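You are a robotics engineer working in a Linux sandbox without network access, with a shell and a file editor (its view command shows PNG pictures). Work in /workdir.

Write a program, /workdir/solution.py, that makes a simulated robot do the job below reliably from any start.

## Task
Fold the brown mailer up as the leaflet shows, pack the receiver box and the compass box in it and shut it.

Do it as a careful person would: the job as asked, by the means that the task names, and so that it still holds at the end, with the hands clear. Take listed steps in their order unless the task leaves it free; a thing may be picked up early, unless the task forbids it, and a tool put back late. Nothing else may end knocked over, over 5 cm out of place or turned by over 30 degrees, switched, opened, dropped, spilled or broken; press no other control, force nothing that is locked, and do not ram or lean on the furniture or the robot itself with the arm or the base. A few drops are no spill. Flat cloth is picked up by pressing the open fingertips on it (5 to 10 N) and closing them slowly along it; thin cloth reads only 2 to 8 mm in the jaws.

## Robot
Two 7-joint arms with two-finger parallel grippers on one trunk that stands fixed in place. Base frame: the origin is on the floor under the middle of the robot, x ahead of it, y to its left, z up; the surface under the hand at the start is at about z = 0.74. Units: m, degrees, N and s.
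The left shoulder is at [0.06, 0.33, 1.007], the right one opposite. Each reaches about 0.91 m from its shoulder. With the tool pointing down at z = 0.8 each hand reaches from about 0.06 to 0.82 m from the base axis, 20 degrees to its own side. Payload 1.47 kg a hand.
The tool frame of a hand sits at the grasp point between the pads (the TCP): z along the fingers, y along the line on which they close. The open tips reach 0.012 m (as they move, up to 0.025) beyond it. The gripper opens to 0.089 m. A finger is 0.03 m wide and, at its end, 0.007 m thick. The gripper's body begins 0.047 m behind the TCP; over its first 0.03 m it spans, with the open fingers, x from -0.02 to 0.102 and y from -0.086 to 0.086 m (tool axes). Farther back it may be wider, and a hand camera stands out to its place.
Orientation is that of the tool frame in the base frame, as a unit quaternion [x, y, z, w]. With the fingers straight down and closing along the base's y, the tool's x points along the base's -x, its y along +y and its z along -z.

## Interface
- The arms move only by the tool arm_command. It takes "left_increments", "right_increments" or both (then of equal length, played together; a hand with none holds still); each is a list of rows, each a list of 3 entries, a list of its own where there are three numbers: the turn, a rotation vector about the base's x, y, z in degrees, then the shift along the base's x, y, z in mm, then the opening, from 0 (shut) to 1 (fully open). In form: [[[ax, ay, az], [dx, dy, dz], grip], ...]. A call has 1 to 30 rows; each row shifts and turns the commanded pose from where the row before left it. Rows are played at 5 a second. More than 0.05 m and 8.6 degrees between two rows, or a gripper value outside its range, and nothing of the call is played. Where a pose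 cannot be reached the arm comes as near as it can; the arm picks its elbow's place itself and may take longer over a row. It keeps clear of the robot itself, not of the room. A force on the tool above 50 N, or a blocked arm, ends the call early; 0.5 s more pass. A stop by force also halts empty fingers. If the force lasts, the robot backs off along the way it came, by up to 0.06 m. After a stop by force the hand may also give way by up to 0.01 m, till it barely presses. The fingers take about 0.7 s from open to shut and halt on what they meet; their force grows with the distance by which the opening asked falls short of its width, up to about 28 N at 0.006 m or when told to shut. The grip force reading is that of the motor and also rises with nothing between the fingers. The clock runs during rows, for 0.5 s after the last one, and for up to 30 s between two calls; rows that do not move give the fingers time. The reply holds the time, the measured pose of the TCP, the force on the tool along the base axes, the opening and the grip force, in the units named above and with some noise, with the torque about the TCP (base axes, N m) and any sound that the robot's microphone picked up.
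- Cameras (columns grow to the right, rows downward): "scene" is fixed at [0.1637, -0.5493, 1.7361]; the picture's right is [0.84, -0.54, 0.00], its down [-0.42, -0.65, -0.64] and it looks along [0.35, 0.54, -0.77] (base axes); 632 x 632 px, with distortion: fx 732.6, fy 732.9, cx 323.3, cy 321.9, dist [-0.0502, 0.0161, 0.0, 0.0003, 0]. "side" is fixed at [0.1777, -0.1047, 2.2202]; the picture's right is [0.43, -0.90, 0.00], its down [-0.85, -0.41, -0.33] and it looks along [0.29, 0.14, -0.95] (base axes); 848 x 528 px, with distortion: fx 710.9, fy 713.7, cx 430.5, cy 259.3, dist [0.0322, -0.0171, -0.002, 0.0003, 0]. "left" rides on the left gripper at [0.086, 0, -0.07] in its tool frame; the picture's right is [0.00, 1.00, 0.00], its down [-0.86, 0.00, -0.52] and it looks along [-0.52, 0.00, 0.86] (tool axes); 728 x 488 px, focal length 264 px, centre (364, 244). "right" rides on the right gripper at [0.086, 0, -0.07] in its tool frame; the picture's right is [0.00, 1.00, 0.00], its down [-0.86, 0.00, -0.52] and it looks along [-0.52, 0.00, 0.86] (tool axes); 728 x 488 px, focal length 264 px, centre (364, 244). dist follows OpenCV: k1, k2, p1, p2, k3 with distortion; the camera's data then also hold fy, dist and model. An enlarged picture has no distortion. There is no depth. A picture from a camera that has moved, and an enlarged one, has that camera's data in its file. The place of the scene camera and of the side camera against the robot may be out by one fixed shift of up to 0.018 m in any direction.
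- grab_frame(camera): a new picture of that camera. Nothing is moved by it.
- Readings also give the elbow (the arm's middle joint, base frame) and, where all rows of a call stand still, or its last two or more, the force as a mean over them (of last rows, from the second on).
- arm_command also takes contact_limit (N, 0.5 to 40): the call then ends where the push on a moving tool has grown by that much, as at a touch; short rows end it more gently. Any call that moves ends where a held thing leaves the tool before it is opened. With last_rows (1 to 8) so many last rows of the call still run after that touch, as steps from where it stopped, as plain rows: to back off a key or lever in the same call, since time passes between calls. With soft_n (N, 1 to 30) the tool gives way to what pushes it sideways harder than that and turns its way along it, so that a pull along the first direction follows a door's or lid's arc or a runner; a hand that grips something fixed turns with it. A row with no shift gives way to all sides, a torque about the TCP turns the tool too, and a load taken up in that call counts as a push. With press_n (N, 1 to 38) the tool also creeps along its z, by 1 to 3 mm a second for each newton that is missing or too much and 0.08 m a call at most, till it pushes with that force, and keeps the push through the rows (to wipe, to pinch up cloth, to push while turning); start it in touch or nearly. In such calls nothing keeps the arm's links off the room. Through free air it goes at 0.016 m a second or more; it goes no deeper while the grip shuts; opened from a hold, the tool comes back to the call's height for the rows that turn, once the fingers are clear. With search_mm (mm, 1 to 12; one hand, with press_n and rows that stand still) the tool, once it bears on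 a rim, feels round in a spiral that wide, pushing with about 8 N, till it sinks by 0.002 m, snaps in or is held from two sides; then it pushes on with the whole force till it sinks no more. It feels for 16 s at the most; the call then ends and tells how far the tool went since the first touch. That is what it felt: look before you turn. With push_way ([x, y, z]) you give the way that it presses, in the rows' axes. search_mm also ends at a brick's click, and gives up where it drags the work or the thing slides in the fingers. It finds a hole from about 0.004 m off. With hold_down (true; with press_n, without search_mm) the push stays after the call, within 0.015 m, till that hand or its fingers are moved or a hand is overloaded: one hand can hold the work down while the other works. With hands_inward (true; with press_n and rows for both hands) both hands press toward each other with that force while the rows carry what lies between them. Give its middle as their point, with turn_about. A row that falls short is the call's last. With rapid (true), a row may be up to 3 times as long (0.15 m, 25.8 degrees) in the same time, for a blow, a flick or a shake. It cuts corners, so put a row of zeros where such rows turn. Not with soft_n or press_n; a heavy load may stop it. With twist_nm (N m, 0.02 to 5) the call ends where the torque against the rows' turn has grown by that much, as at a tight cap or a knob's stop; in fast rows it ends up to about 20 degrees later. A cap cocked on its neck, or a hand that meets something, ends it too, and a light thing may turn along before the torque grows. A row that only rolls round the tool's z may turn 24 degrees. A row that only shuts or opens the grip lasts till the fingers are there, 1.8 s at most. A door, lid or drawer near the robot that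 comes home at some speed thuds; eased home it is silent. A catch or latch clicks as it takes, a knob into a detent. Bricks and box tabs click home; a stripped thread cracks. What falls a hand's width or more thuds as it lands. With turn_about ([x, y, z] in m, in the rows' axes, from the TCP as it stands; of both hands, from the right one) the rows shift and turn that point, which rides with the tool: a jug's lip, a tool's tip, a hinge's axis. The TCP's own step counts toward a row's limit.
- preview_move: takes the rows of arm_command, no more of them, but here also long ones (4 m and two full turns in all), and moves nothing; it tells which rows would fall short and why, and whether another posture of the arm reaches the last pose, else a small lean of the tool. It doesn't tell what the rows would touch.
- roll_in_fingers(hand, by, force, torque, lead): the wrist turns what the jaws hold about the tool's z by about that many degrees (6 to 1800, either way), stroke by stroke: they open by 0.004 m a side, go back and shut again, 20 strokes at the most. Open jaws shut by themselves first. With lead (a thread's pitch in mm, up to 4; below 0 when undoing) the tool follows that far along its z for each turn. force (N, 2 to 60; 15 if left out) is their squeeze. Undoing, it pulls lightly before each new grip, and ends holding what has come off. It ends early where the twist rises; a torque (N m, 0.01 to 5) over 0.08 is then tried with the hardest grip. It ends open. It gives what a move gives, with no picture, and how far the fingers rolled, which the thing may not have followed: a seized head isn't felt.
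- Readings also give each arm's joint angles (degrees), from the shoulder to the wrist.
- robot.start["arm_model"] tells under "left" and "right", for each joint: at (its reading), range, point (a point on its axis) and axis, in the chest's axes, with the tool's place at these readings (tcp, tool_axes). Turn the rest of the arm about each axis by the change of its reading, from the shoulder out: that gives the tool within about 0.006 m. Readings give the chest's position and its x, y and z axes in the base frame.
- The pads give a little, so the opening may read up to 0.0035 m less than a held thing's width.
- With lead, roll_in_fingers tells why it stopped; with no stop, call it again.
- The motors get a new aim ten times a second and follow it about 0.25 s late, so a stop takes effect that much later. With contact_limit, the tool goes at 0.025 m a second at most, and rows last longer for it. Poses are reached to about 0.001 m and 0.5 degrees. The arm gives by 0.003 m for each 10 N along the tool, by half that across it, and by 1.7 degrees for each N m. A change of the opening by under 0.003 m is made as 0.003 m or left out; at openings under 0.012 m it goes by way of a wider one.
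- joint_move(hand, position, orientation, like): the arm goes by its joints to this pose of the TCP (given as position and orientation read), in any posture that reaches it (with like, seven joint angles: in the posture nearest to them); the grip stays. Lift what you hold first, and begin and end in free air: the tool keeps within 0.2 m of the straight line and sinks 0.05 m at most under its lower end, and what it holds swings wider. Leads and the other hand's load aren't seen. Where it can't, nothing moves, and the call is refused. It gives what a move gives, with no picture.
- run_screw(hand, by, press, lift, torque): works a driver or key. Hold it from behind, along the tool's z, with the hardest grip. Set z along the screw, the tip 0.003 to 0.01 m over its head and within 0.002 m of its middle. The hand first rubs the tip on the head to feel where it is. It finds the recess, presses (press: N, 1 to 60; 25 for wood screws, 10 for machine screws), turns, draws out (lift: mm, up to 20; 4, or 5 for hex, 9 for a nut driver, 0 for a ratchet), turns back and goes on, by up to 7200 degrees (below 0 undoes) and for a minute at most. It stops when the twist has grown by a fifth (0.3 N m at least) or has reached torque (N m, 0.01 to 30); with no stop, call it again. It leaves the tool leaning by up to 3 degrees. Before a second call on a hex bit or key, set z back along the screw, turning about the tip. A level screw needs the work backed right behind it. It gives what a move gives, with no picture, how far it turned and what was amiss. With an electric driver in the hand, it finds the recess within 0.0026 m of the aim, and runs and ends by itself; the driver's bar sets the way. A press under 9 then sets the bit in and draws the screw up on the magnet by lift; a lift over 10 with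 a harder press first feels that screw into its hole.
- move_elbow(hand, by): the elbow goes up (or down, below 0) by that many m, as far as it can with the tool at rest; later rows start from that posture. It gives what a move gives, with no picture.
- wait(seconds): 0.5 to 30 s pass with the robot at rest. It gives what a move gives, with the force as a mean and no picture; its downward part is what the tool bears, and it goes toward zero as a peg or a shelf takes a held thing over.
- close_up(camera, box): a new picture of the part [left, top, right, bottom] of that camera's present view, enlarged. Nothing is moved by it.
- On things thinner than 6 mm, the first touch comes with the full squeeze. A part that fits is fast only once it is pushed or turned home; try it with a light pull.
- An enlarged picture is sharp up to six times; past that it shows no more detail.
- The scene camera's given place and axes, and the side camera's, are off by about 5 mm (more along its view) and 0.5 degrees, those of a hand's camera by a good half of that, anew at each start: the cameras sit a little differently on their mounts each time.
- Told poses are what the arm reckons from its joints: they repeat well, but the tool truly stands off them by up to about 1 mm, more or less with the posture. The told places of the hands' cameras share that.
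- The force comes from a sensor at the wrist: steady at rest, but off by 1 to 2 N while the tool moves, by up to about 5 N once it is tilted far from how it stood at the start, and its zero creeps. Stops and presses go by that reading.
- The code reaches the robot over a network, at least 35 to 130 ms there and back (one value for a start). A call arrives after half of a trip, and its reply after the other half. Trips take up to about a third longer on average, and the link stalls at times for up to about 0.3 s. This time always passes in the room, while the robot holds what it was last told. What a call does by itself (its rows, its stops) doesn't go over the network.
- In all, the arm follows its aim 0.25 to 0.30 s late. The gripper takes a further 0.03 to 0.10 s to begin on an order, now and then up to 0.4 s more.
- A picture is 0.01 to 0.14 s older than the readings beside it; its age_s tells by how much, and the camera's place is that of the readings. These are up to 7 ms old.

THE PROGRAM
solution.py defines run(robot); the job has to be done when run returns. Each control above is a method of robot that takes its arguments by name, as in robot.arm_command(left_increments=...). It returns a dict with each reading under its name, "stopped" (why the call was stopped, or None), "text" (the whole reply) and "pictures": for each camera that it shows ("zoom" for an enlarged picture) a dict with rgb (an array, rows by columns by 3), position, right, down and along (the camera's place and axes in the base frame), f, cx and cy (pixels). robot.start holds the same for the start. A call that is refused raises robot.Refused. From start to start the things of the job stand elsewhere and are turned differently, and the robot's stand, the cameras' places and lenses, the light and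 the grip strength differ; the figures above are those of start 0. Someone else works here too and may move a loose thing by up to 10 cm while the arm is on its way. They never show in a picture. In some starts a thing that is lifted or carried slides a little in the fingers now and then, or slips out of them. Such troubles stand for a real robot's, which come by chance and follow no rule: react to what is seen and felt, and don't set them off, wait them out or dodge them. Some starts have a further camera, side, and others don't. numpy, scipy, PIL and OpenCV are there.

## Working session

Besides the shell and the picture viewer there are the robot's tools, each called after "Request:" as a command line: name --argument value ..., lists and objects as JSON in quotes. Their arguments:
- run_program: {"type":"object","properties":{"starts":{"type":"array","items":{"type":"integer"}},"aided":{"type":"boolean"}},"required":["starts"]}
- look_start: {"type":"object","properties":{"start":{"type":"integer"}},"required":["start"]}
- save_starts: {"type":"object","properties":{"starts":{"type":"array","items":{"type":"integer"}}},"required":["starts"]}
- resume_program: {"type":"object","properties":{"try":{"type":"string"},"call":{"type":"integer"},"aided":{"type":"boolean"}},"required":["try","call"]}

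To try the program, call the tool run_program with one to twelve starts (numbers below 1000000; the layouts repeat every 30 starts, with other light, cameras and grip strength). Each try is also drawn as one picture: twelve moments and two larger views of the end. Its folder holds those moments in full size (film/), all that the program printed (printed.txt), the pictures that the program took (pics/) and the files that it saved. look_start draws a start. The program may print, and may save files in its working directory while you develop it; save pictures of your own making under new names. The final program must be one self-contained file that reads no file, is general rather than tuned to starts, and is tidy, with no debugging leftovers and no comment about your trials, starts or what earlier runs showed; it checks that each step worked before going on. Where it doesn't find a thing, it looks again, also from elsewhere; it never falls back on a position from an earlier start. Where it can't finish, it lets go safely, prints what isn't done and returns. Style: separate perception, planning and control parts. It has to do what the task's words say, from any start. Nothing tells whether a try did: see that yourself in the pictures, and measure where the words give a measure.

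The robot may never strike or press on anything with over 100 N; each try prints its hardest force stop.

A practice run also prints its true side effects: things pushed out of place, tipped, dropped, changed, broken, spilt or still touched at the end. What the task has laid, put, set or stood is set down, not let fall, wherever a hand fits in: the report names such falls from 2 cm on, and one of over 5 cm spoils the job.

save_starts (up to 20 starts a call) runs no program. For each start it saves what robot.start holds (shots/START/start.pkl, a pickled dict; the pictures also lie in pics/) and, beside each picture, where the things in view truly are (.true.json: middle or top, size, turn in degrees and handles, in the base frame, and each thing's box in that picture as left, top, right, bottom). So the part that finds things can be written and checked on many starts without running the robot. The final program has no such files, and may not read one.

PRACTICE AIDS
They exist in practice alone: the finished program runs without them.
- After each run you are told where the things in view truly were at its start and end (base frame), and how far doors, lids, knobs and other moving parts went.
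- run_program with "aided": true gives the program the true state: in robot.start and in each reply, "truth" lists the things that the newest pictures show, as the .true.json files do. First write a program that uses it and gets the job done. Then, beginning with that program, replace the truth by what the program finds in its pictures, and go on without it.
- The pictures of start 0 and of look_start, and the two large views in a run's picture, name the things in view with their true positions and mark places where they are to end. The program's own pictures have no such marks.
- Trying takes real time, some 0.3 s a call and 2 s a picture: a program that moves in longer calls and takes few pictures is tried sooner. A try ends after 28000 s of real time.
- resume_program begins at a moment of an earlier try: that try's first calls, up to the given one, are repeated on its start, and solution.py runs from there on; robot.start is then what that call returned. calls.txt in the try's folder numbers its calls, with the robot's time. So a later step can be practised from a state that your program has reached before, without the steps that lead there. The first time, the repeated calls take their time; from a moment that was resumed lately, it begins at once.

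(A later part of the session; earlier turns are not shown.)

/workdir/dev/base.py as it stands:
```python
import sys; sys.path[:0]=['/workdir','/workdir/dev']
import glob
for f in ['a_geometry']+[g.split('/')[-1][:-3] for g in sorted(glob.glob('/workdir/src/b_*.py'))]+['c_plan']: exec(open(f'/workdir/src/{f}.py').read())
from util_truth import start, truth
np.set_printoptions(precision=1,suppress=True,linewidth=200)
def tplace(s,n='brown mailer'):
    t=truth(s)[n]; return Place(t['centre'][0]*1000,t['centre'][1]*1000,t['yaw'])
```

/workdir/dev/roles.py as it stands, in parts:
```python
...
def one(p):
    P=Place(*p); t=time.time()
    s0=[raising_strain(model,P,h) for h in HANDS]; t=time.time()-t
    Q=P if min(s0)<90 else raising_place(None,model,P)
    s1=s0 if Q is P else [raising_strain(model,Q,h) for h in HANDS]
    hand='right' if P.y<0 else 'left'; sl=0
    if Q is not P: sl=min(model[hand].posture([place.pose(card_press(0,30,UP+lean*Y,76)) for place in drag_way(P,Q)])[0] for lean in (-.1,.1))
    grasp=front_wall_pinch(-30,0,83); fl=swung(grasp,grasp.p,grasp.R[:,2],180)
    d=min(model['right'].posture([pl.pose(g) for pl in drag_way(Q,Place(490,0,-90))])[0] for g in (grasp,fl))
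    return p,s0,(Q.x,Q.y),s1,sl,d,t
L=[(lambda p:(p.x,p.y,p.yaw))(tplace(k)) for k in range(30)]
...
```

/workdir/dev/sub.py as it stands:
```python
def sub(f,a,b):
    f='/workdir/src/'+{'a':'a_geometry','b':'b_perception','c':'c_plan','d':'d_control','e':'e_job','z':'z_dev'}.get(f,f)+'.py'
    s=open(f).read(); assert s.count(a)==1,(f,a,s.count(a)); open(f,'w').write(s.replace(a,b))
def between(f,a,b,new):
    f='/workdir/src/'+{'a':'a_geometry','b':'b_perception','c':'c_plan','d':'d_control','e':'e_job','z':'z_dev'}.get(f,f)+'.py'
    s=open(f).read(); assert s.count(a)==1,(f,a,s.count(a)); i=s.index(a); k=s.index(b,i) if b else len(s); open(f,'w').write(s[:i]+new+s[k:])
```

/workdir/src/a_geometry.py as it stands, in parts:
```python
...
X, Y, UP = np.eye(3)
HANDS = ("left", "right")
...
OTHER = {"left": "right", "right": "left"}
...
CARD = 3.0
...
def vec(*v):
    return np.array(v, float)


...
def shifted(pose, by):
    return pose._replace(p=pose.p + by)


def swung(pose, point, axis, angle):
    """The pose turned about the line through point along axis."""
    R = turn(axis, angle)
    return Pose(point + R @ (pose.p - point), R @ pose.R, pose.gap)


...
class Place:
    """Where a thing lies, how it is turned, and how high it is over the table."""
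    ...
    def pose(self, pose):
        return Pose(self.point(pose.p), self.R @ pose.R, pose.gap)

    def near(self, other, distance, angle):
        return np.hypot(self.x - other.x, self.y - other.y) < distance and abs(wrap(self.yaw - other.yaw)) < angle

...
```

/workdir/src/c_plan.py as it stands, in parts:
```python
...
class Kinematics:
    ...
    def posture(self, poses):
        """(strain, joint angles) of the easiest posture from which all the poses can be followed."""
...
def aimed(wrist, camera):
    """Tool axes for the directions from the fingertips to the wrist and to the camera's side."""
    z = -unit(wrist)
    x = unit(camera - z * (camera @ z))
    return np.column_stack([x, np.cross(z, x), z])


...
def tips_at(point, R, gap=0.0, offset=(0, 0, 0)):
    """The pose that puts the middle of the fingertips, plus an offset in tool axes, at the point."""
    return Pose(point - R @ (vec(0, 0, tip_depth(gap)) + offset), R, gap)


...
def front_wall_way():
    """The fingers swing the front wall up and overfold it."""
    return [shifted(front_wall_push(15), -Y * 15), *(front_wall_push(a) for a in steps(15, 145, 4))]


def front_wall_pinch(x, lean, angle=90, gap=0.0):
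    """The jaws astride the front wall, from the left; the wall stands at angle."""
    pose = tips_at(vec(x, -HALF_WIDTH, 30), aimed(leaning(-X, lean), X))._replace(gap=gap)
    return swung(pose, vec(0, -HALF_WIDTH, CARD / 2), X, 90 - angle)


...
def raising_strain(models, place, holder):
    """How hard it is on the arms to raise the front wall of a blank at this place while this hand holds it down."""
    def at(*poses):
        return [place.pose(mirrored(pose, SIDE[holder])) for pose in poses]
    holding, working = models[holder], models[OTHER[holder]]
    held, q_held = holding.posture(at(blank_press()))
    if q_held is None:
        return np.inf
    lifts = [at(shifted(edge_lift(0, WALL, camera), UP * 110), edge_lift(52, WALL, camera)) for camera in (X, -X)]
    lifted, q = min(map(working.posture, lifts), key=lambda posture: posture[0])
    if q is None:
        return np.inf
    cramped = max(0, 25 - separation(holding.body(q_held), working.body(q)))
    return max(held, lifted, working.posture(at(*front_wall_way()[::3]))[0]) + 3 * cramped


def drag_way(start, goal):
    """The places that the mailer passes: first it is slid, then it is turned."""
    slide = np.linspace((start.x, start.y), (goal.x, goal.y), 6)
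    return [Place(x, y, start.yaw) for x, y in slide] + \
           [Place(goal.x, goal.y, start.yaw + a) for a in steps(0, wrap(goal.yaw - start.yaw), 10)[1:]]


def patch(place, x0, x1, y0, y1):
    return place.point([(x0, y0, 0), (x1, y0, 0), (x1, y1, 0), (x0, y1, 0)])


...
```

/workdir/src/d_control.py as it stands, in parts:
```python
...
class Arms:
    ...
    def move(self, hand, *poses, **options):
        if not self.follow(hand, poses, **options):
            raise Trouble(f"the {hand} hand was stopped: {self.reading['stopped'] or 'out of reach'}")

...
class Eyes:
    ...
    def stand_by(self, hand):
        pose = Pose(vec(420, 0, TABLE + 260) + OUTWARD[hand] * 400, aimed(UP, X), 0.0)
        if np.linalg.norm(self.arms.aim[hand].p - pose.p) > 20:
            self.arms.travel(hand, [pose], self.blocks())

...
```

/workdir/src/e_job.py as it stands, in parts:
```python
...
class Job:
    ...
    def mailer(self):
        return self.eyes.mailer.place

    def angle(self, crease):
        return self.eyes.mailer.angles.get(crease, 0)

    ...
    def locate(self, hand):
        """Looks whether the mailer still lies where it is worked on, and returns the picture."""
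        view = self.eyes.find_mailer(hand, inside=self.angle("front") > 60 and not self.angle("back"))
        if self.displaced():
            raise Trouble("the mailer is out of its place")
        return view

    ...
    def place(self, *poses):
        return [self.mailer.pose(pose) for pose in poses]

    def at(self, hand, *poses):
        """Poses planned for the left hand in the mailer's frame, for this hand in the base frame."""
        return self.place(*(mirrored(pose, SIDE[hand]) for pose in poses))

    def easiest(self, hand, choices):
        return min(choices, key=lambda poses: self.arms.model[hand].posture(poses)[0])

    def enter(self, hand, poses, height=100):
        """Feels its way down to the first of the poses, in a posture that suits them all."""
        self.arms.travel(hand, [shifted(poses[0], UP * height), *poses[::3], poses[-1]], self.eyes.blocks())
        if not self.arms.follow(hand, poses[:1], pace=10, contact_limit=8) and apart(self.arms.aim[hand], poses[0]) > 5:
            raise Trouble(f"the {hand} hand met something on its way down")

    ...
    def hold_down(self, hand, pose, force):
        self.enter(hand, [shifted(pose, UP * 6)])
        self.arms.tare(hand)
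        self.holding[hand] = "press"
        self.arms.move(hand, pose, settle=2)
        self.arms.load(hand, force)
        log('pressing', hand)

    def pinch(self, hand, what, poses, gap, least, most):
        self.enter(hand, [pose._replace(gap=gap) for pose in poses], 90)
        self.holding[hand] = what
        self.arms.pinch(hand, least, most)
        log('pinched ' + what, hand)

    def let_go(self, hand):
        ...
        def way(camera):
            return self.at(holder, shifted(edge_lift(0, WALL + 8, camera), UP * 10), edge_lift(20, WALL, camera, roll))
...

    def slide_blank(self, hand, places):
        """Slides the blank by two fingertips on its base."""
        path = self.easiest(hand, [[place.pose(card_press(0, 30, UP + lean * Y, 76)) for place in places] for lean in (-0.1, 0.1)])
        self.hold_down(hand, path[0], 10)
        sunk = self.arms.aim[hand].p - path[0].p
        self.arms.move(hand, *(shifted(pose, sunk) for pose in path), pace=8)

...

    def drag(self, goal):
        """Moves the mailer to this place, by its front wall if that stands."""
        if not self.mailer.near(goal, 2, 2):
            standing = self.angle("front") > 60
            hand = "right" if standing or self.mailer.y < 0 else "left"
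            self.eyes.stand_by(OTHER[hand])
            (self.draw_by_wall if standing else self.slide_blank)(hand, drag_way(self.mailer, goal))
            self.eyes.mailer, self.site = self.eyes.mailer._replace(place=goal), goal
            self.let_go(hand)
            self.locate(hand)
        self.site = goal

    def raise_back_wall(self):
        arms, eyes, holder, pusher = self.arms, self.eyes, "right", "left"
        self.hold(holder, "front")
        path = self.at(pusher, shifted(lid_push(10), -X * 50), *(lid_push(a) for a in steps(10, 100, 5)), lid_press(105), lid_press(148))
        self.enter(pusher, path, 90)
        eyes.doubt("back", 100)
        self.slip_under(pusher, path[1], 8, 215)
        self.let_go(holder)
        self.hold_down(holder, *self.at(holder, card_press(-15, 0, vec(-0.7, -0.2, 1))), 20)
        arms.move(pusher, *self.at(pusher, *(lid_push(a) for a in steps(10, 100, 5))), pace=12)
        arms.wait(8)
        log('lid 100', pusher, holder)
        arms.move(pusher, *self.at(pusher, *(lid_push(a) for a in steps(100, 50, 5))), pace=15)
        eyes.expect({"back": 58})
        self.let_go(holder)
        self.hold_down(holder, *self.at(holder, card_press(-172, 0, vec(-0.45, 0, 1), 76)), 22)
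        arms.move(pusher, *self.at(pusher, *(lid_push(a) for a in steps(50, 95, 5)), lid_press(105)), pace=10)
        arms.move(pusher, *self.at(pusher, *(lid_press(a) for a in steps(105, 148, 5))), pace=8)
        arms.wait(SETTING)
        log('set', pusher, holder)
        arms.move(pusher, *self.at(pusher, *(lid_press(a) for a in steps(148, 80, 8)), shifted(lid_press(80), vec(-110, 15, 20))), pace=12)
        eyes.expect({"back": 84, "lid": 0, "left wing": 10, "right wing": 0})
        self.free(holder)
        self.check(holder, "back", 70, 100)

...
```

```bash
cd /workdir; python3 - <<'E'
exec(open('dev/sub.py').read())
between('e','    def slide_blank(self, hand, places):','    def raise_back_wall(self):','''    def drag(self, goal):
        """Moves the mailer to this place: by its front wall if that stands, else by two fingertips on its base."""
        arms, standing = self.arms, self.angle("front") > 60
        if not self.mailer.near(goal, 2, 2):
            hand, path = dragging_way(arms.model, self.mailer, goal, standing)
            self.eyes.stand_by(OTHER[hand])
            if standing:
                self.pinch(hand, "handle", path, 50, 1.5, 5)
            else:
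                self.hold_down(hand, path[0], 10)
                path = [shifted(pose, arms.aim[hand].p - path[0].p) for pose in path]
            arms.move(hand, *path, pace=15)
            self.eyes.mailer, self.site = self.eyes.mailer._replace(place=goal), goal
            self.let_go(hand)
            self.locate(hand)
        self.site = goal

''')
between('e','    def easiest(self, hand, choices):','    def enter(','')
sub('c','''def patch(place, x0''','''def dragging_way(models, start, goal, by_wall):
    """The hand that drags the mailer, the right one unless that is hard, and its poses."""
    grasp = front_wall_pinch(-30, 0, 83) if by_wall else tips_at(vec(0, 30, CARD), aimed(UP, X), 76)
    paths = [[place.pose(pose) for place in drag_way(start, goal)] for pose in (grasp, swung(grasp, grasp.p, grasp.R[:, 2], 180))]
    return min(product(HANDS, paths), key=lambda way: models[way[0]].posture(way[1])[0] + 60 * (way[0] == "left"))


def patch(place, x0''')
sub('c','''    return max(held, lifted, working.posture(at(*front_wall_way()[::3]))[0]) + 3 * cramped
''','''    push = at(*front_wall_way()[::3])
    return max(held, lifted, working.posture([shifted(push[0], UP * 70), *push])[0]) + 3 * cramped
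''')
E
grep -n "easiest" src/*.py
python3 - <<'E'
s=open('/workdir/dev/roles.py').read()
i=s.index("    hand='right' if P.y"); k=s.index("    return p,s0")
s=s[:i]+'''    sl=0
    if Q is not P: h,w=dragging_way(model,P,Q,False); sl=model[h].posture(w)[0]
    h,w=dragging_way(model,Q,Place(490,0,-90),True); d=model[h].posture(w)[0]+1000*(h=='left')
'''+s[k:]
open('/workdir/dev/roles.py','w').write(s)
E
time python3 dev/roles.py
```

```text
src/c_plan.py:92:        """(strain, joint angles) of the easiest posture from which all the poses can be followed."""
src/e_job.py:155:        """Takes the box by its long sides. Returns the hand's poses along the easiest of the ways from where it lies."""
2 [466.  52. -82.] [44. 41.] -> [466.  52.] [44. 41.] slide 0 drag 12.0 1.8s
5 [442.  70. -89.] [41. 40.] -> [442.  70.] [41. 40.] slide 0 drag 11.0 1.2s
10 [ 451.   -1. -102.] [37. 43.] -> [451.  -1.] [37. 43.] slide 0 drag 11.0 1.3s
11 [ 607.    4. -120.] [inf 83.] -> [607.   4.] [inf 83.] slide 0 drag 15.0 0.8s
15 [ 496.   76. -115.] [179. 108.] -> [496.  57.] [161.  64.] slide 5.0 drag 12.0 1.3s
21 [ 512.   37. -112.] [119.  48.] -> [512.  37.] [119.  48.] slide 0 drag 12.0 1.6s
26 [522. 103. -87.] [41. 43.] -> [522. 103.] [41. 43.] slide 0 drag 11.0 1.6s
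28 [ 548.  -45. -112.] [39. 58.] -> [548. -45.] [39. 58.] slide 0 drag 14.0 1.2s
33 [ 627  107 -130] [inf 64.] -> [627. 107.] [inf 64.] slide 0 drag 1029.0 1.0s
46 [457 113   8] [112.  inf] -> [457.  85.] [70. inf] slide 10.0 drag 48.0 0.8s
47 [ 488  128 -120] [258. 115.] -> [488.   0.] [142.  54.] slide 5.0 drag 14.0 1.5s
48 [ 507 -119  -51] [117. 350.] -> [ 507. -119.] [117. 350.] slide 0 drag 24.0 1.4s
60 [ 625  159 -127] [inf 56.] -> [625. 159.] [inf 56.] slide 0 drag 1030.0 0.8s
61 [613 164  38] [inf inf] -> [597. 123.] [52. inf] slide 13.0 drag 40.0 0.9s
67 [ 446   75 -127] [249. 144.] -> [446.  75.] [249. 144.] slide 0 drag 13.0 1.7s
69 [ 453  116 -118] [220. 106.] -> [453.  29.] [150.  73.] slide 5.0 drag 12.0 1.7s
78 [ 521  139 -122] [307. 151.] -> [521.   0.] [157.  82.] slide 5.0 drag 14.0 1.6s
83 [452 -41 -55] [139. 212.] -> [452. -41.] [139. 212.] slide 0 drag 18.0 1.5s
101 [ 585 -140  -61] [103.  inf] -> [559. -35.] [ 75. 165.] slide 20.0 drag 20.0 1.4s
110 [477 157  10] [127.  inf] -> [477.  78.] [65. inf] slide 10.0 drag 47.0 1.0s
112 [ 571  141 -119] [ inf 125.] -> [555.  35.] [166.  77.] slide 50.0 drag 13.0 1.6s
115 [ 525  128 -115] [229. 144.] -> [525.  32.] [133.  59.] slide 6.0 drag 13.0 1.4s
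119 [ 463  -32 -130] [181.  98.] -> [463. -32.] [181.  98.] slide 0 drag 16.0 1.6s
126 [ 554 -138  -62] [151. 287.] -> [551. -34.] [ 82. 159.] slide 21.0 drag 19.0 1.9s
127 [455  -8 -55] [104. 184.] -> [455.  -8.] [104. 184.] slide 0 drag 18.0 1.4s
133 [ 510 -112  -61] [128. 243.] -> [510. -28.] [ 85. 162.] slide 21.0 drag 19.0 1.3s
137 [ 537  136 -115] [236.  inf] -> [537.  34.] [133.  70.] slide 6.0 drag 13.0 1.8s
145 [455 -86 -29] [94. inf] -> [455. -64.] [ 89. 402.] slide 14.0 drag 28.0 1.6s
155 [ 585 -142  -68] [130.  inf] -> [ 576. -106.] [ 79. 178.] slide 21.0 drag 20.0 1.8s
157 [ 479  151 -102] [153. 142.] -> [479. 113.] [115.  75.] slide 7.0 drag 10.0 2.1s
164 [ 459 -168  -73] [112. 188.] -> [459. -84.] [ 79. 120.] slide 20.0 drag 16.0 1.3s
171 [474  26 -36] [ 93. 307.] -> [474.   0.] [ 88. 329.] slide 19.0 drag 26.0 1.3s
183 [ 615  134 -122] [inf 77.] -> [615. 134.] [inf 77.] slide 0 drag 1027.0 0.9s
196 [ 526  117 -116] [222. 138.] -> [526.  58.] [168.  89.] slide 5.0 drag 12.0 1.2s
199 [634 135  38] [inf inf] -> [613. 101.] [74. inf] slide 13.0 drag 47.0 0.8s
204 [ 469 -165  -54] [105. 397.] -> [ 469. -165.] [105. 397.] slide 0 drag 23.0 1.4s
208 [ 470 -102  -54] [123. 275.] -> [ 470. -102.] [123. 275.] slide 0 drag 20.0 1.6s
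218 [ 464 -144  -37] [135.  inf] -> [ 464. -144.] [135.  inf] slide 0 drag 29.0 1.3s
219 [ 473  104 -126] [278. 117.] -> [473. 104.] [278. 117.] slide 0 drag 12.0 1.3s
real	6m20.903s
user	12m19.330s
sys	0m0.130s
```

```bash
cd /workdir && ls && wc -l src/* && cat final.sh b.sh && diff -r src_bak64 src | head -50
```

```text
__pycache__
b.sh
dev
final.sh
final_v1.py
pics
runs
shots
solution.py
src
src_bak1
src_bak58
src_bak61
src_bak64
start0
util_truth.py
  119 src/a_geometry.py
  358 src/b_perception.py
  456 src/c_plan.py
  289 src/d_control.py
  540 src/e_job.py
   15 src/script.py
   83 src/z_dev.py
 1860 total
#!/bin/bash
# builds the final solution.py from src
cd /workdir; cat src/a_geometry.py src/b_perception.py src/c_plan.py src/d_control.py src/e_job.py | grep -v '^ *log(' > solution.py
python3 -m py_compile solution.py && python3 dev/unused.py solution.py; wc -l solution.py
#!/bin/bash
# builds a development solution.py from src and the script on stdin; with a step file, resumes from it
cd /workdir; cat > src/script.py; cat src/a_geometry.py src/b_*.py src/c_plan.py src/d_control.py src/e_job.py src/z_dev.py src/script.py > solution.py 2>/dev/null
if [ -n "$1" ]; then python3 - "$1" >> solution.py <<'PY'
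import sys,zlib,base64,pickle
b=open(sys.argv[1],'rb').read(); print('SAVED =',repr(base64.b64encode(zlib.compress(b)).decode())); print('call',pickle.loads(b)['n'],file=sys.stderr)
PY
fi
python3 -m py_compile solution.py
diff -r src_bak64/a_geometry.py src/a_geometry.py
34c34
< LID, TUCK = 109.5, 52.0
---
> LID = 109.5
diff -r src_bak64/b_perception.py src/b_perception.py
218c218,219
<     """Refines the thing's place, its loose creases and, if asked, the cameras' mounts."""
---
>     """Refines the thing's place, its loose creases and, if asked, the cameras' mounts.
>     The unknowns are x, y, yaw, a bias common to all edges, the creases' angles and the mounts."""
221c222,223
<     prior = np.r_[state.place.x, state.place.y, state.place.yaw, 0, [state.angles.get(name, 0) for name in loose], np.zeros(6 * len(cameras))]
---
>     angles = [state.angles.get(name, 0) for name in loose]
>     prior = np.r_[state.place.x, state.place.y, state.place.yaw, 0, angles, np.zeros(6 * len(cameras))]
226c228,229
<         return State(Place(*v[:3], state.place.height), {**state.angles, **dict(zip(loose, v[4:]))}), dict(zip(cameras, v[4 + len(loose):].reshape(-1, 6)))
---
>         guess = State(Place(*v[:3], state.place.height), {**state.angles, **dict(zip(loose, v[4:]))})
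>         return guess, dict(zip(cameras, v[4 + len(loose):].reshape(-1, 6)))
264,267c267,269
<         for score, yaw in zip(scores, yaws):
<             for side in (-1, 1):
<                 probes = (middles + side * outward) @ turn(UP, yaw).T + state.place.origin
<                 score -= side * sampled(image, view.project(shifts[:, None] + probes)[0]).sum(axis=1)
---
>         for (row, yaw), side in product(enumerate(yaws), (-1, 1)):
>             probes = (middles + side * outward) @ turn(UP, yaw).T + state.place.origin
>             scores[row] -= side * sampled(image, view.project(shifts[:, None] + probes)[0]).sum(axis=1)
diff -r src_bak64/c_plan.py src/c_plan.py
12c12
< CARRY_HEIGHT = 15
---
> CARRY_HEIGHT, OVER_WALL = 15, 76
13a14
> MAILER_LOOKS = np.array([((-60, 130, 300), (-30, 40, 0)), ((-110, 200, 260), (-50, 60, 0)), ((-20, 200, 380), (0, 80, 0))])
22a24,28
> def separation(a, b):
>     """The least distance between two sets of spheres."""
>     return (cdist(a[:, :3], b[:, :3]) - a[:, 3:] - b[:, 3]).min()
> 
> 
112c118
<             room = min((cdist(swept[:, :3], other[:, :3]) - swept[:, 3:] - other[:, 3]).min(), *(clearance(swept, block) for block in blocks))
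---
>             room = min(separation(swept, other), *(clearance(swept, block) for block in blocks))
188a195,199
> def front_wall_way():
>     """The fingers swing the front wall up and overfold it."""
```

```bash
cd /workdir && cat src/e_job.py
```

```text
# ======================================================================================
# The job
# ======================================================================================

SETTING = 15
TRIES = 6
SLOT = {"receiver": -31.5, "compass": 31.5}


class Job:
    """The steps of the job. Each checks its result, and can be begun anew with free hands."""

    def __init__(self, robot):
        self.arms = Arms(robot)
        self.eyes = Eyes(self.arms)
        self.holding, self.turns = dict.fromkeys(HANDS), dict.fromkeys(HANDS, 0)
        self.start = self.goal = self.site = self.ground = None

    @property
    def mailer(self):
        return self.eyes.mailer.place

    def angle(self, crease):
        return self.eyes.mailer.angles.get(crease, 0)

    def check(self, hand, crease, least, most, inside=False):
        """Looks whether the crease stands between these angles."""
        self.eyes.find_mailer(hand, inside)
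        if not least <= self.angle(crease) <= most:
            raise Trouble(f"the {crease} stands at {self.angle(crease):.0f} degrees")

    def displaced(self):
        return self.site is not None and not self.mailer.near(self.site, 30, 12)

    def locate(self, hand):
        """Looks whether the mailer still lies where it is worked on, and returns the picture."""
        view = self.eyes.find_mailer(hand, inside=self.angle("front") > 60 and not self.angle("back"))
        if self.displaced():
            raise Trouble("the mailer is out of its place")
        return view

    # ---- Getting to the work and away from it

    def place(self, *poses):
        return [self.mailer.pose(pose) for pose in poses]

    def at(self, hand, *poses):
        """Poses planned for the left hand in the mailer's frame, for this hand in the base frame."""
        return self.place(*(mirrored(pose, SIDE[hand]) for pose in poses))

    def enter(self, hand, poses, height=100):
        """Feels its way down to the first of the poses, in a posture that suits them all."""
        self.arms.travel(hand, [shifted(poses[0], UP * height), *poses[::3], poses[-1]], self.eyes.blocks())
        if not self.arms.follow(hand, poses[:1], pace=10, contact_limit=8) and apart(self.arms.aim[hand], poses[0]) > 5:
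            raise Trouble(f"the {hand} hand met something on its way down")

    def rise(self, hand, height=150):
        self.arms.shift(hand, UP * max(1, TABLE + height - self.arms.aim[hand].p[2]))
        self.arms.trail[hand] = []

    def hold_down(self, hand, pose, force):
        self.enter(hand, [shifted(pose, UP * 6)])
        self.arms.tare(hand)
        self.holding[hand] = "press"
        self.arms.move(hand, pose, settle=2)
        self.arms.load(hand, force)
        log('pressing', hand)

    def pinch(self, hand, what, poses, gap, least, most):
        self.enter(hand, [pose._replace(gap=gap) for pose in poses], 90)
        self.holding[hand] = what
        self.arms.pinch(hand, least, most)
        log('pinched ' + what, hand)

    def let_go(self, hand):
        if self.holding[hand] == "press":
            for share in (0.5, 0):
                self.arms.bear(hand, UP * share * self.arms.force(hand)[2])
        elif self.holding[hand]:
            self.arms.grip(hand, max(30, self.arms.pose(hand).gap + 6))
        if self.holding[hand]:
            self.holding[hand] = None
            self.rise(hand)

    def free(self, hand):
        """Lets go of everything and makes room for this hand."""
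        for each in HANDS:
            self.let_go(each)
        self.eyes.stand_by(OTHER[hand])

    def withdraw(self):
        """Takes both hands out of the work, the holding one last."""
        for hand in sorted(HANDS, key=lambda each: bool(self.holding[each])):
            self.arms.retrace(hand)
            self.let_go(hand)
        for hand in HANDS:
            self.eyes.stand_by(hand)

    def hold(self, hand, what):
        """Has this hand alone hold the front wall or its own side wall."""
        if self.holding[hand] == what:
            return
        self.free(hand)
        self.locate(hand)
        if what == "front":
            self.pinch(hand, what, self.at(hand, front_wall_pinch(-45, 25, 83)), 50, 1.5, 5)
            self.eyes.expect({"front": 83})
        else:
            self.pinch(hand, what, self.at(hand, wall_pinch(-25, 30, 20)), 36, 7, 13)
        self.eyes.find_mailer(OTHER[hand])

    def slip_under(self, hand, pose, angle, reach):
        """The other hand rolls the pinched mailer about a line at reach from its middle, so that this hand gets under a flap."""
        arms, holder = self.arms, OTHER[hand]
        level, side = arms.aim[holder], SIDE[holder]
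        arms.move(holder, swung(level, self.mailer.point(X * side * reach), self.mailer.R @ Y * side, angle), pace=5)
        log('tilted', holder)
        arms.move(hand, pose, pace=8)
        log('under', hand)
        if not arms.follow(holder, [level], pace=5, contact_limit=15):
            raise Trouble("the mailer has slid in the fingers")
        log('level', holder, hand)

    # ---- The boxes

    def slide(self, hand, spot, goal):
        """Puts the fingertips on the box that lies at this spot of the mailer's frame, and slides it to the goal."""
        arms = self.arms
        touch, end = self.place(box_touch(spot), shifted(box_touch(spot), goal - spot))
        arms.travel(hand, [shifted(touch, UP * 120), touch, end], self.eyes.blocks())
        arms.tare(hand)
        arms.follow(hand, [touch], pace=6, contact_limit=3)
        self.holding[hand] = "press"
        arms.load(hand, 4)
        log('touching', hand)
        arms.shift(hand, end.p - touch.p, pace=8)
        log('slid box', hand)
        self.let_go(hand)

    def draw_out(self, hand, name):
        """Finds the box, and slides it to where there is room to grip it."""
        for _ in range(4):
            box = self.eyes.find_box(hand, name)
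            if not self.eyes.cramped(box):
                return box
            spot = self.mailer.local(box.origin) * (1, 1, 0)
            goal = vec(SIDE[hand] * LANE, spot[1], 0)
            self.slide(hand, spot, goal)
            self.eyes.boxes[name] = Place(*self.mailer.point((spot + goal) / 2)[:2], box.yaw)
        raise Trouble(f"the {name} box does not come away from the mailer")

    def pick(self, hand, name, ways):
        """Takes the box by its long sides. Returns the hand's poses along the easiest of the ways from where it lies."""
        arms, eyes, width = self.arms, self.eyes, BOX_WIDTH[name]

        def cost(way):
            room = clearance(hand_body(way[0].p, way[0].R), eyes.blocks()[-1])
            return arms.model[hand].posture(way)[0] + 10 * max(0, 30 - room)
        for _ in range(3):
            way = min(([box_grasp(place, width) for place in places] for places in ways(self.draw_out(hand, name))), key=cost)
            arms.travel(hand, [shifted(way[0], UP * 100), *way], eyes.blocks())
            if eyes.still_there(hand, name):
                break
        else:
            raise Trouble(f"the {name} box does not stay where it was seen")
        arms.grip(hand, width + 26)
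        arms.move(hand, way[0]._replace(gap=width + 26), pace=10, contact_limit=8)
        self.holding[hand] = name
        arms.pinch(hand, width - 4, width + 6)
        log('picked ' + name, hand)
        return way[1:]

    def carry(self, hand, name, way):
        for pose in way:
            self.arms.move(hand, pose)
            self.eyes.boxes[name] = Place(*pose.p[:2], self.eyes.boxes[name].yaw)
            if self.arms.pose(hand).gap < BOX_WIDTH[name] - 5:
                self.let_go(hand)
                raise Trouble(f"the {name} box slipped out")

    def set_down(self, hand, pose):
        """Lowers the box till it is borne, and lets go."""
        self.arms.follow(hand, [shifted(pose, -UP * 3)], pace=4, contact_limit=4)
        log('set down', hand)
        if self.arms.pose(hand).p[2] > pose.p[2] + 22:
            raise Trouble("the box met something on its way down")
        self.let_go(hand)

    def park(self, name):
        """Moves the box aside if it lies where the blank has to go."""
        hand = self.eyes.box_hand(name)
        others = [patch(place, -30, 30, -30, 30) for other, place in self.eyes.boxes.items() if other != name]
        spot = parking_place(self.eyes.table, self.ground + others, self.eyes.boxes[name], hand)
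        if spot:
            self.free(hand)
            way = self.pick(hand, name, lambda box: parking_ways(box, spot))
            self.carry(hand, name, way)
            self.set_down(hand, shifted(way[-1], -UP * CARRY_HEIGHT))
            self.eyes.find_box(hand, name)

    def pack(self, name):
        """Puts the box into its half of the mailer, clear of where the wings and the tuck flap go down."""
        hand, slot = self.eyes.box_hand(name), X * SLOT[name]
        for count in range(5):
            self.free(hand)
            spot = spot_inside(self.locate(hand), BOXES[name], self.mailer)
            if spot is None:
                self.carry(hand, name, self.pick(hand, name, lambda box: packing_ways(box, self.mailer, SLOT[name])))
                self.set_down(hand, box_grasp(self.mailer.moved(SLOT[name], 0, -90, CARD), BOX_WIDTH[name]))
            elif np.linalg.norm(spot - slot) < 12 or count > 2:
                return
            else:
                self.hold_down(OTHER[hand], *self.at(OTHER[hand], wall_press()), 12)
                self.slide(hand, spot, slot)
        raise Trouble(f"the {name} box does not lie in the mailer")

    # ---- The long walls

    def prise_front_wall(self, hand, roll, push=16):
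        """Pushes on the front wall's edge with that force and carries it up by friction."""
        arms, holder, back = self.arms, OTHER[hand], self.mailer.R @ Y

        def way(camera):
            return self.at(holder, shifted(edge_lift(0, WALL + 8, camera), UP * 10), edge_lift(20, WALL, camera, roll))
        camera = min((X, -X), key=lambda each: arms.model[hand].posture(way(each))[0])
        self.enter(hand, way(camera))
        arms.tare(hand)
        squeeze, sink = -7.0, -1.0

        def go(*angles):
            poses = [shifted(edge_lift(a, WALL - squeeze, camera, roll), -UP * sink) for a in angles]
            arms.move(hand, *self.at(holder, *poses), pace=3, settle=2)
            log(f'prise {squeeze:.1f} {sink:.1f}', hand, holder)
        for level in (0, 0, 0.3 * push, 0.6 * push, 0.9 * push, push):
            if level:
                arms.bear(holder, UP * 31 + back * level / 2)
                squeeze = max(squeeze, -2) + min(5, (level + arms.force(hand) @ back) / 1.5)
            sink += np.clip((4 - arms.force(hand)[2]) / 2.2, -1, 1.5)
            go(0)
        for a0, a1 in ((0, 10), (10, 22), (22, 35), (35, 52)):
            if -arms.force(hand) @ back < push / 4:
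                break
            squeeze += np.clip((push + arms.force(hand) @ back) / 1.5, -2, 4)
            go(*steps(a0, a1, 3))
        arms.shift(hand, -back * 50, pace=5)
        arms.bear(holder, UP * 24)
        self.rise(hand, 110)
        self.eyes.doubt("front", 40)
        self.eyes.find_mailer(hand)

    def raise_front_wall(self):
        arms, eyes = self.arms, self.eyes
        holder = min(HANDS, key=lambda each: raising_strain(arms.model, self.mailer, each) + 40 * self.turns[each])
        hand = OTHER[holder]
        self.turns[holder] += 1
        eyes.stand_by(hand)
        self.locate(holder)
        self.hold_down(holder, *self.at(holder, blank_press()), 30)
        eyes.find_mailer(hand)
        if np.linalg.norm(self.at(holder, blank_press())[0].p - arms.pose(holder).p) > 12:
            raise Trouble("the blank was moved before it was held")
        for roll in (0, 0.6, 0.3):
            if self.angle("front") < 12:
                self.prise_front_wall(hand, roll)
        if self.angle("front") < 12:
            raise Trouble("the front wall's edge does not come up")
        path = self.at(holder, *front_wall_way())
        self.enter(hand, path, 70)
        eyes.doubt("front", 100)
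        arms.move(hand, *path, pace=6)
        arms.wait(SETTING)
        log('overfolded', hand, holder)
        arms.move(hand, *path[:12:-2], pace=10)
        self.rise(hand)
        self.free("right")
        self.check("right", "front", 70, 100, inside=True)

    def drag(self, goal):
        """Moves the mailer to this place: by its front wall if that stands, else by two fingertips on its base."""
        arms, standing = self.arms, self.angle("front") > 60
        if not self.mailer.near(goal, 2, 2):
            hand, path = dragging_way(arms.model, self.mailer, goal, standing)
            self.eyes.stand_by(OTHER[hand])
            if standing:
                self.pinch(hand, "handle", path, 50, 1.5, 5)
            else:
                self.hold_down(hand, path[0], 10)
                path = [shifted(pose, arms.aim[hand].p - path[0].p) for pose in path]
            arms.move(hand, *path, pace=15)
            self.eyes.mailer, self.site = self.eyes.mailer._replace(place=goal), goal
            self.let_go(hand)
            self.locate(hand)
        self.site = goal

    def raise_back_wall(self):
        arms, eyes, holder, pusher = self.arms, self.eyes, "right", "left"
        self.hold(holder, "front")
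        path = self.at(pusher, shifted(lid_push(10), -X * 50), *(lid_push(a) for a in steps(10, 100, 5)), lid_press(105), lid_press(148))
        self.enter(pusher, path, 90)
        eyes.doubt("back", 100)
        self.slip_under(pusher, path[1], 8, 215)
        self.let_go(holder)
        self.hold_down(holder, *self.at(holder, card_press(-15, 0, vec(-0.7, -0.2, 1))), 20)
        arms.move(pusher, *self.at(pusher, *(lid_push(a) for a in steps(10, 100, 5))), pace=12)
        arms.wait(8)
        log('lid 100', pusher, holder)
        arms.move(pusher, *self.at(pusher, *(lid_push(a) for a in steps(100, 50, 5))), pace=15)
        eyes.expect({"back": 58})
        self.let_go(holder)
        self.hold_down(holder, *self.at(holder, card_press(-172, 0, vec(-0.45, 0, 1), 76)), 22)
        arms.move(pusher, *self.at(pusher, *(lid_push(a) for a in steps(50, 95, 5)), lid_press(105)), pace=10)
        arms.move(pusher, *self.at(pusher, *(lid_press(a) for a in steps(105, 148, 5))), pace=8)
        arms.wait(SETTING)
        log('set', pusher, holder)
        arms.move(pusher, *self.at(pusher, *(lid_press(a) for a in steps(148, 80, 8)), shifted(lid_press(80), vec(-110, 15, 20))), pace=12)
        eyes.expect({"back": 84, "lid": 0, "left wing": 10, "right wing": 0})
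        self.free(holder)
        self.check(holder, "back", 70, 100)

    # ---- The ears and the side walls

    def fold_ear(self, hand, end):
        arms, wall = self.arms, {1: "back", -1: "front"}[end]
        self.hold(OTHER[hand], "front")
        start = shifted(ear_push(end, 0, self.angle(wall)), end * Y * 12)
        path = self.at(hand, shifted(start, -X * 45), start, *(ear_push(end, a, self.angle(wall)) for a in steps(0, 152, 6)))
        self.enter(hand, path, 60)
        ear = f"{hand} {wall} ear"
        self.eyes.doubt(ear, 90)
        arms.move(hand, *path, pace=7, settle=1)
        arms.wait(SETTING)
        log(f'ear {end}', hand, OTHER[hand])
        back = [ear_push(end, a, self.angle(wall)) for a in steps(152, 70, 10)]
        arms.move(hand, *self.at(hand, *back, shifted(back[-1], vec(-50, 0, 20))), pace=10)
        self.eyes.expect({ear: 90})
        self.check(hand, ear, 60, 110)
        self.eyes.expect({ear: 90}, loose=False)

    def hold_ears(self, hand):
        """Pinches the tips of both ears, with both long walls leaning out alike."""
        self.hold(OTHER[hand], "front")
        lean = np.clip(self.angle("back"), 70, 80)
        self.arms.move(OTHER[hand], *self.at(OTHER[hand], front_wall_pinch(-45, 25, lean)), pace=3)
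        self.pinch(hand, "ears", self.at(hand, wall_pinch(1.5, 18, 4)), 40, 1.5, 7)
        self.let_go(OTHER[hand])
        self.eyes.expect({"front": lean})
        self.eyes.find_mailer(OTHER[hand])

    def square_walls(self, hand):
        """Pushes the pinched tips of both ears down, which sets both long walls upright."""
        arms = self.arms
        goal = arms.pose(hand).p - UP * 52 * sin(87.5 - self.angle("back"))
        for step in (8, *[3] * 9):
            arms.steer(hand, goal, step)
            if arms.pose(hand).p[2] - goal[2] < 0.5:
                break
        log(f'square {arms.pose(hand).p - goal}', hand)
        arms.relax(hand)

    def roll_side_wall(self, hand):
        """Raises the side wall and rolls it over the ears."""
        arms, holder = self.arms, OTHER[hand]
        first, curled = self.angle(holder + " wall") < 80, self.angle(hand + " top") > 0
        if first:
            self.hold_ears(holder)
        else:
            self.hold(holder, "side")
        if curled:
            lift = self.at(hand, shifted(curled_wall_lift(48), vec(-25, 0, 10)), *(curled_wall_lift(a) for a in steps(48, 90, 4)))
            roll = self.at(hand, *(side_wall_roll(a) for a in steps(75, 160, 5)))
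        else:
            lift = self.at(hand, shifted(side_wall_lift(20), -X * 40), *(side_wall_lift(a) for a in steps(20, 88, 4)),
                           *(side_wall_roll(a) for a in steps(0, 30, 5)))
            roll = self.at(hand, *(side_wall_roll(a) for a in steps(30, 160, 5)))
        self.enter(hand, lift + roll, 60)
        self.eyes.doubt(hand + " wall", 90)
        if not curled:
            self.slip_under(hand, lift[1], *((7.5, 215) if first else (9, 95)))
        arms.move(hand, *lift[1:], pace=6)
        log('lifted', hand, holder)
        if first:
            self.square_walls(holder)
        self.eyes.expect({hand + " top": 50, hand + " inner": 55}, loose=False)
        arms.move(hand, *roll, pace=5)
        log('roll 160', hand, holder)

    def hook_tabs(self, hand):
        """Squeezes the inner wall against the ears, easing its tabs over the base, and draws them down into their slots."""
        arms = self.arms
        for height in (19, 23, 26, 29):
            arms.move(hand, *self.at(hand, wall_pinch(-28, height, 0, 6)), settle=4)
            log('squeezed', hand)
            if arms.pose(hand).gap < 10.5:
                break
        arms.move(hand, *self.at(hand, wall_pinch(-28, 4, 0, 6)), pace=1, settle=2)
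        log('slid', hand)
        arms.relax(hand)
        arms.grip(hand, 30)
        self.rise(hand, 100)

    def fold_side_wall(self, hand):
        arms, wall = self.arms, hand + " wall"
        arms.clicks = 0
        if self.angle(wall) < 80:
            self.roll_side_wall(hand)
            self.hook_tabs(hand)
        self.eyes.doubt(wall, 90)
        self.check(hand, wall, 84, 96)
        self.eyes.expect({wall: 90, hand + " top": 90, hand + " inner": 90, "front": 89}, loose=False)
        for force in (25, 33):
            self.hold_down(hand, *self.at(hand, wall_top_press()), force)
            self.let_go(hand)
            if arms.clicks >= 2:
                break
        self.eyes.doubt(wall, 90)
        self.check(hand, wall, 86, 94)
        self.eyes.expect({wall: 90}, loose=False)

    # ---- The lid

    def fold_tuck(self):
        arms, hand = self.arms, "left"
        self.hold(OTHER[hand], "side")
        lid, tuck = self.angle("lid") + self.angle("back") - 90, self.angle("tuck")
        start = tuck_pinch(tuck, lid, 60)
        path = self.at(hand, shifted(start, -X * 70), start, *(tuck_pinch(a, lid) for a in steps(tuck, 110, 6)))
        self.enter(hand, path, 10)
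        self.eyes.doubt("tuck", 100)
        arms.move(hand, path[1], pace=12)
        arms.pinch(hand, 1.5, 5)
        arms.move(hand, *path[2:], pace=7)
        arms.wait(SETTING)
        log('tuck set', hand, OTHER[hand])
        arms.move(hand, *self.at(hand, *(tuck_pinch(a, lid) for a in steps(110, 65, 6))), pace=8)
        arms.grip(hand, 30)
        arms.shift(hand, OUTWARD[hand] * 90)
        self.eyes.expect({"tuck": 64})
        self.check(hand, "tuck", 50, 100)

    def fold_wing(self, hand):
        arms = self.arms
        self.hold(OTHER[hand], "side")
        lid = self.angle("lid")
        start = shifted(wing_push(-20, lid), Y * 8)
        path = self.at(hand, shifted(start, -X * 50), start, *(wing_push(a, lid) for a in steps(-20, 152, 6)))
        self.enter(hand, path, 40)
        self.eyes.doubt(hand + " wing", 90)
        arms.move(hand, *path, pace=7, settle=1)
        arms.wait(SETTING)
        log('wing set', hand, OTHER[hand])
        back = [wing_push(a, lid) for a in steps(152, 70, 10)]
        arms.move(hand, *self.at(hand, *back, shifted(back[-1], -X * 60)), pace=10)
        self.eyes.expect({hand + " wing": 86})
        self.check(hand, hand + " wing", 70, 110)

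    def shut(self):
        arms, hand, holder = self.arms, "right", "left"
        self.let_go(holder)
        self.hold_down(holder, *self.at(holder, wall_press()), 12)
        push = [shifted(lid_shut(0), Y * 15), *(lid_shut(a) for a in steps(0, 55, 5))]
        fold = [lid_shut(55, a) for a in steps(50, 113, 6)]
        lead = [lid_shut(a, 113) for a in steps(55, 71, 3)]
        press = [lid_shut(a, lean=-5) for a in steps(75, 93, 3)]
        self.enter(hand, self.at(hand, *push, *fold, *lead, *press), 70)
        self.eyes.doubt("lid", 96)
        for path in (push, fold + lead, press):
            arms.move(hand, *self.at(hand, *path), pace=5, settle=1)
            log('shutting', hand, holder)
        arms.wait(SETTING)
        self.rise(hand)
        self.eyes.expect({"lid": 90, "tuck": 90})
        self.free(hand)
        self.check(hand, "lid", 78, 100)

    # ---- The whole

    def plan(self):
        self.eyes.survey()
        table = self.eyes.table
        self.start = raising_place(table, self.arms.model, self.mailer)
        self.goal = folding_place(table, self.start, self.eyes.boxes.values())
        self.ground = blank_ground(self.mailer, self.start) + needed_ground(table, self.start, self.goal)

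    def recover(self):
        """Frees the hands, looks how things stand, and puts back what has been moved."""
        self.withdraw()
        if self.goal:
            self.eyes.find_mailer("right", inside=not self.angle("back"))
            for name in BOXES if self.angle("right wall") < 80 else ():
                self.eyes.find_box(self.eyes.box_hand(name), name)
                self.park(name)
            if self.displaced() and self.angle("lid") < 30:
                self.drag(self.site)

    def attempt(self, what, step, recover=True):
        """Does the step, several times if need be; tells whether it has worked."""
        for count in range(TRIES):
            try:
                if count and recover:
                    self.recover()
                step()
                return True
            except (Trouble, ValueError, cv2.error) as trouble:
                print(f"Trying to {what}: {trouble}.")
                log(f'TROUBLE {trouble}', *HANDS)
        return False

    def steps(self):
        yield "find the things", self.plan
        for name in BOXES:
            yield f"move the {name} box out of the way", partial(self.park, name)
        yield "slide the blank within reach", lambda: self.drag(self.start)
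        yield "raise the front wall", self.raise_front_wall
        yield "turn the blank", lambda: self.drag(self.goal)
        yield "raise the back wall", self.raise_back_wall
        yield "move the mailer in from the edge", lambda: self.drag(inner_place(self.eyes.table, self.goal))
        for hand, end in product(HANDS, (1, -1)):
            yield f"fold in a {hand} ear", partial(self.fold_ear, hand, end)
        for hand in HANDS:
            yield f"roll the {hand} side wall", partial(self.fold_side_wall, hand)
        for name in BOXES:
            yield f"pack the {name} box", partial(self.pack, name)
        yield "fold the tuck flap", self.fold_tuck
        for hand in HANDS:
            yield f"fold the {hand} wing", partial(self.fold_wing, hand)
        yield "shut the lid", self.shut


def run(robot):
    job = Job(robot)
    left_to_do = list(job.steps())
    while left_to_do and job.attempt(*left_to_do[0]):
        del left_to_do[0]
    job.attempt("take the hands clear", job.withdraw, recover=False)
    if left_to_do:
        print("Not done: " + "; ".join(what for what, _ in left_to_do) + ".")
    else:
        print("The mailer is folded, packed and shut.")
```

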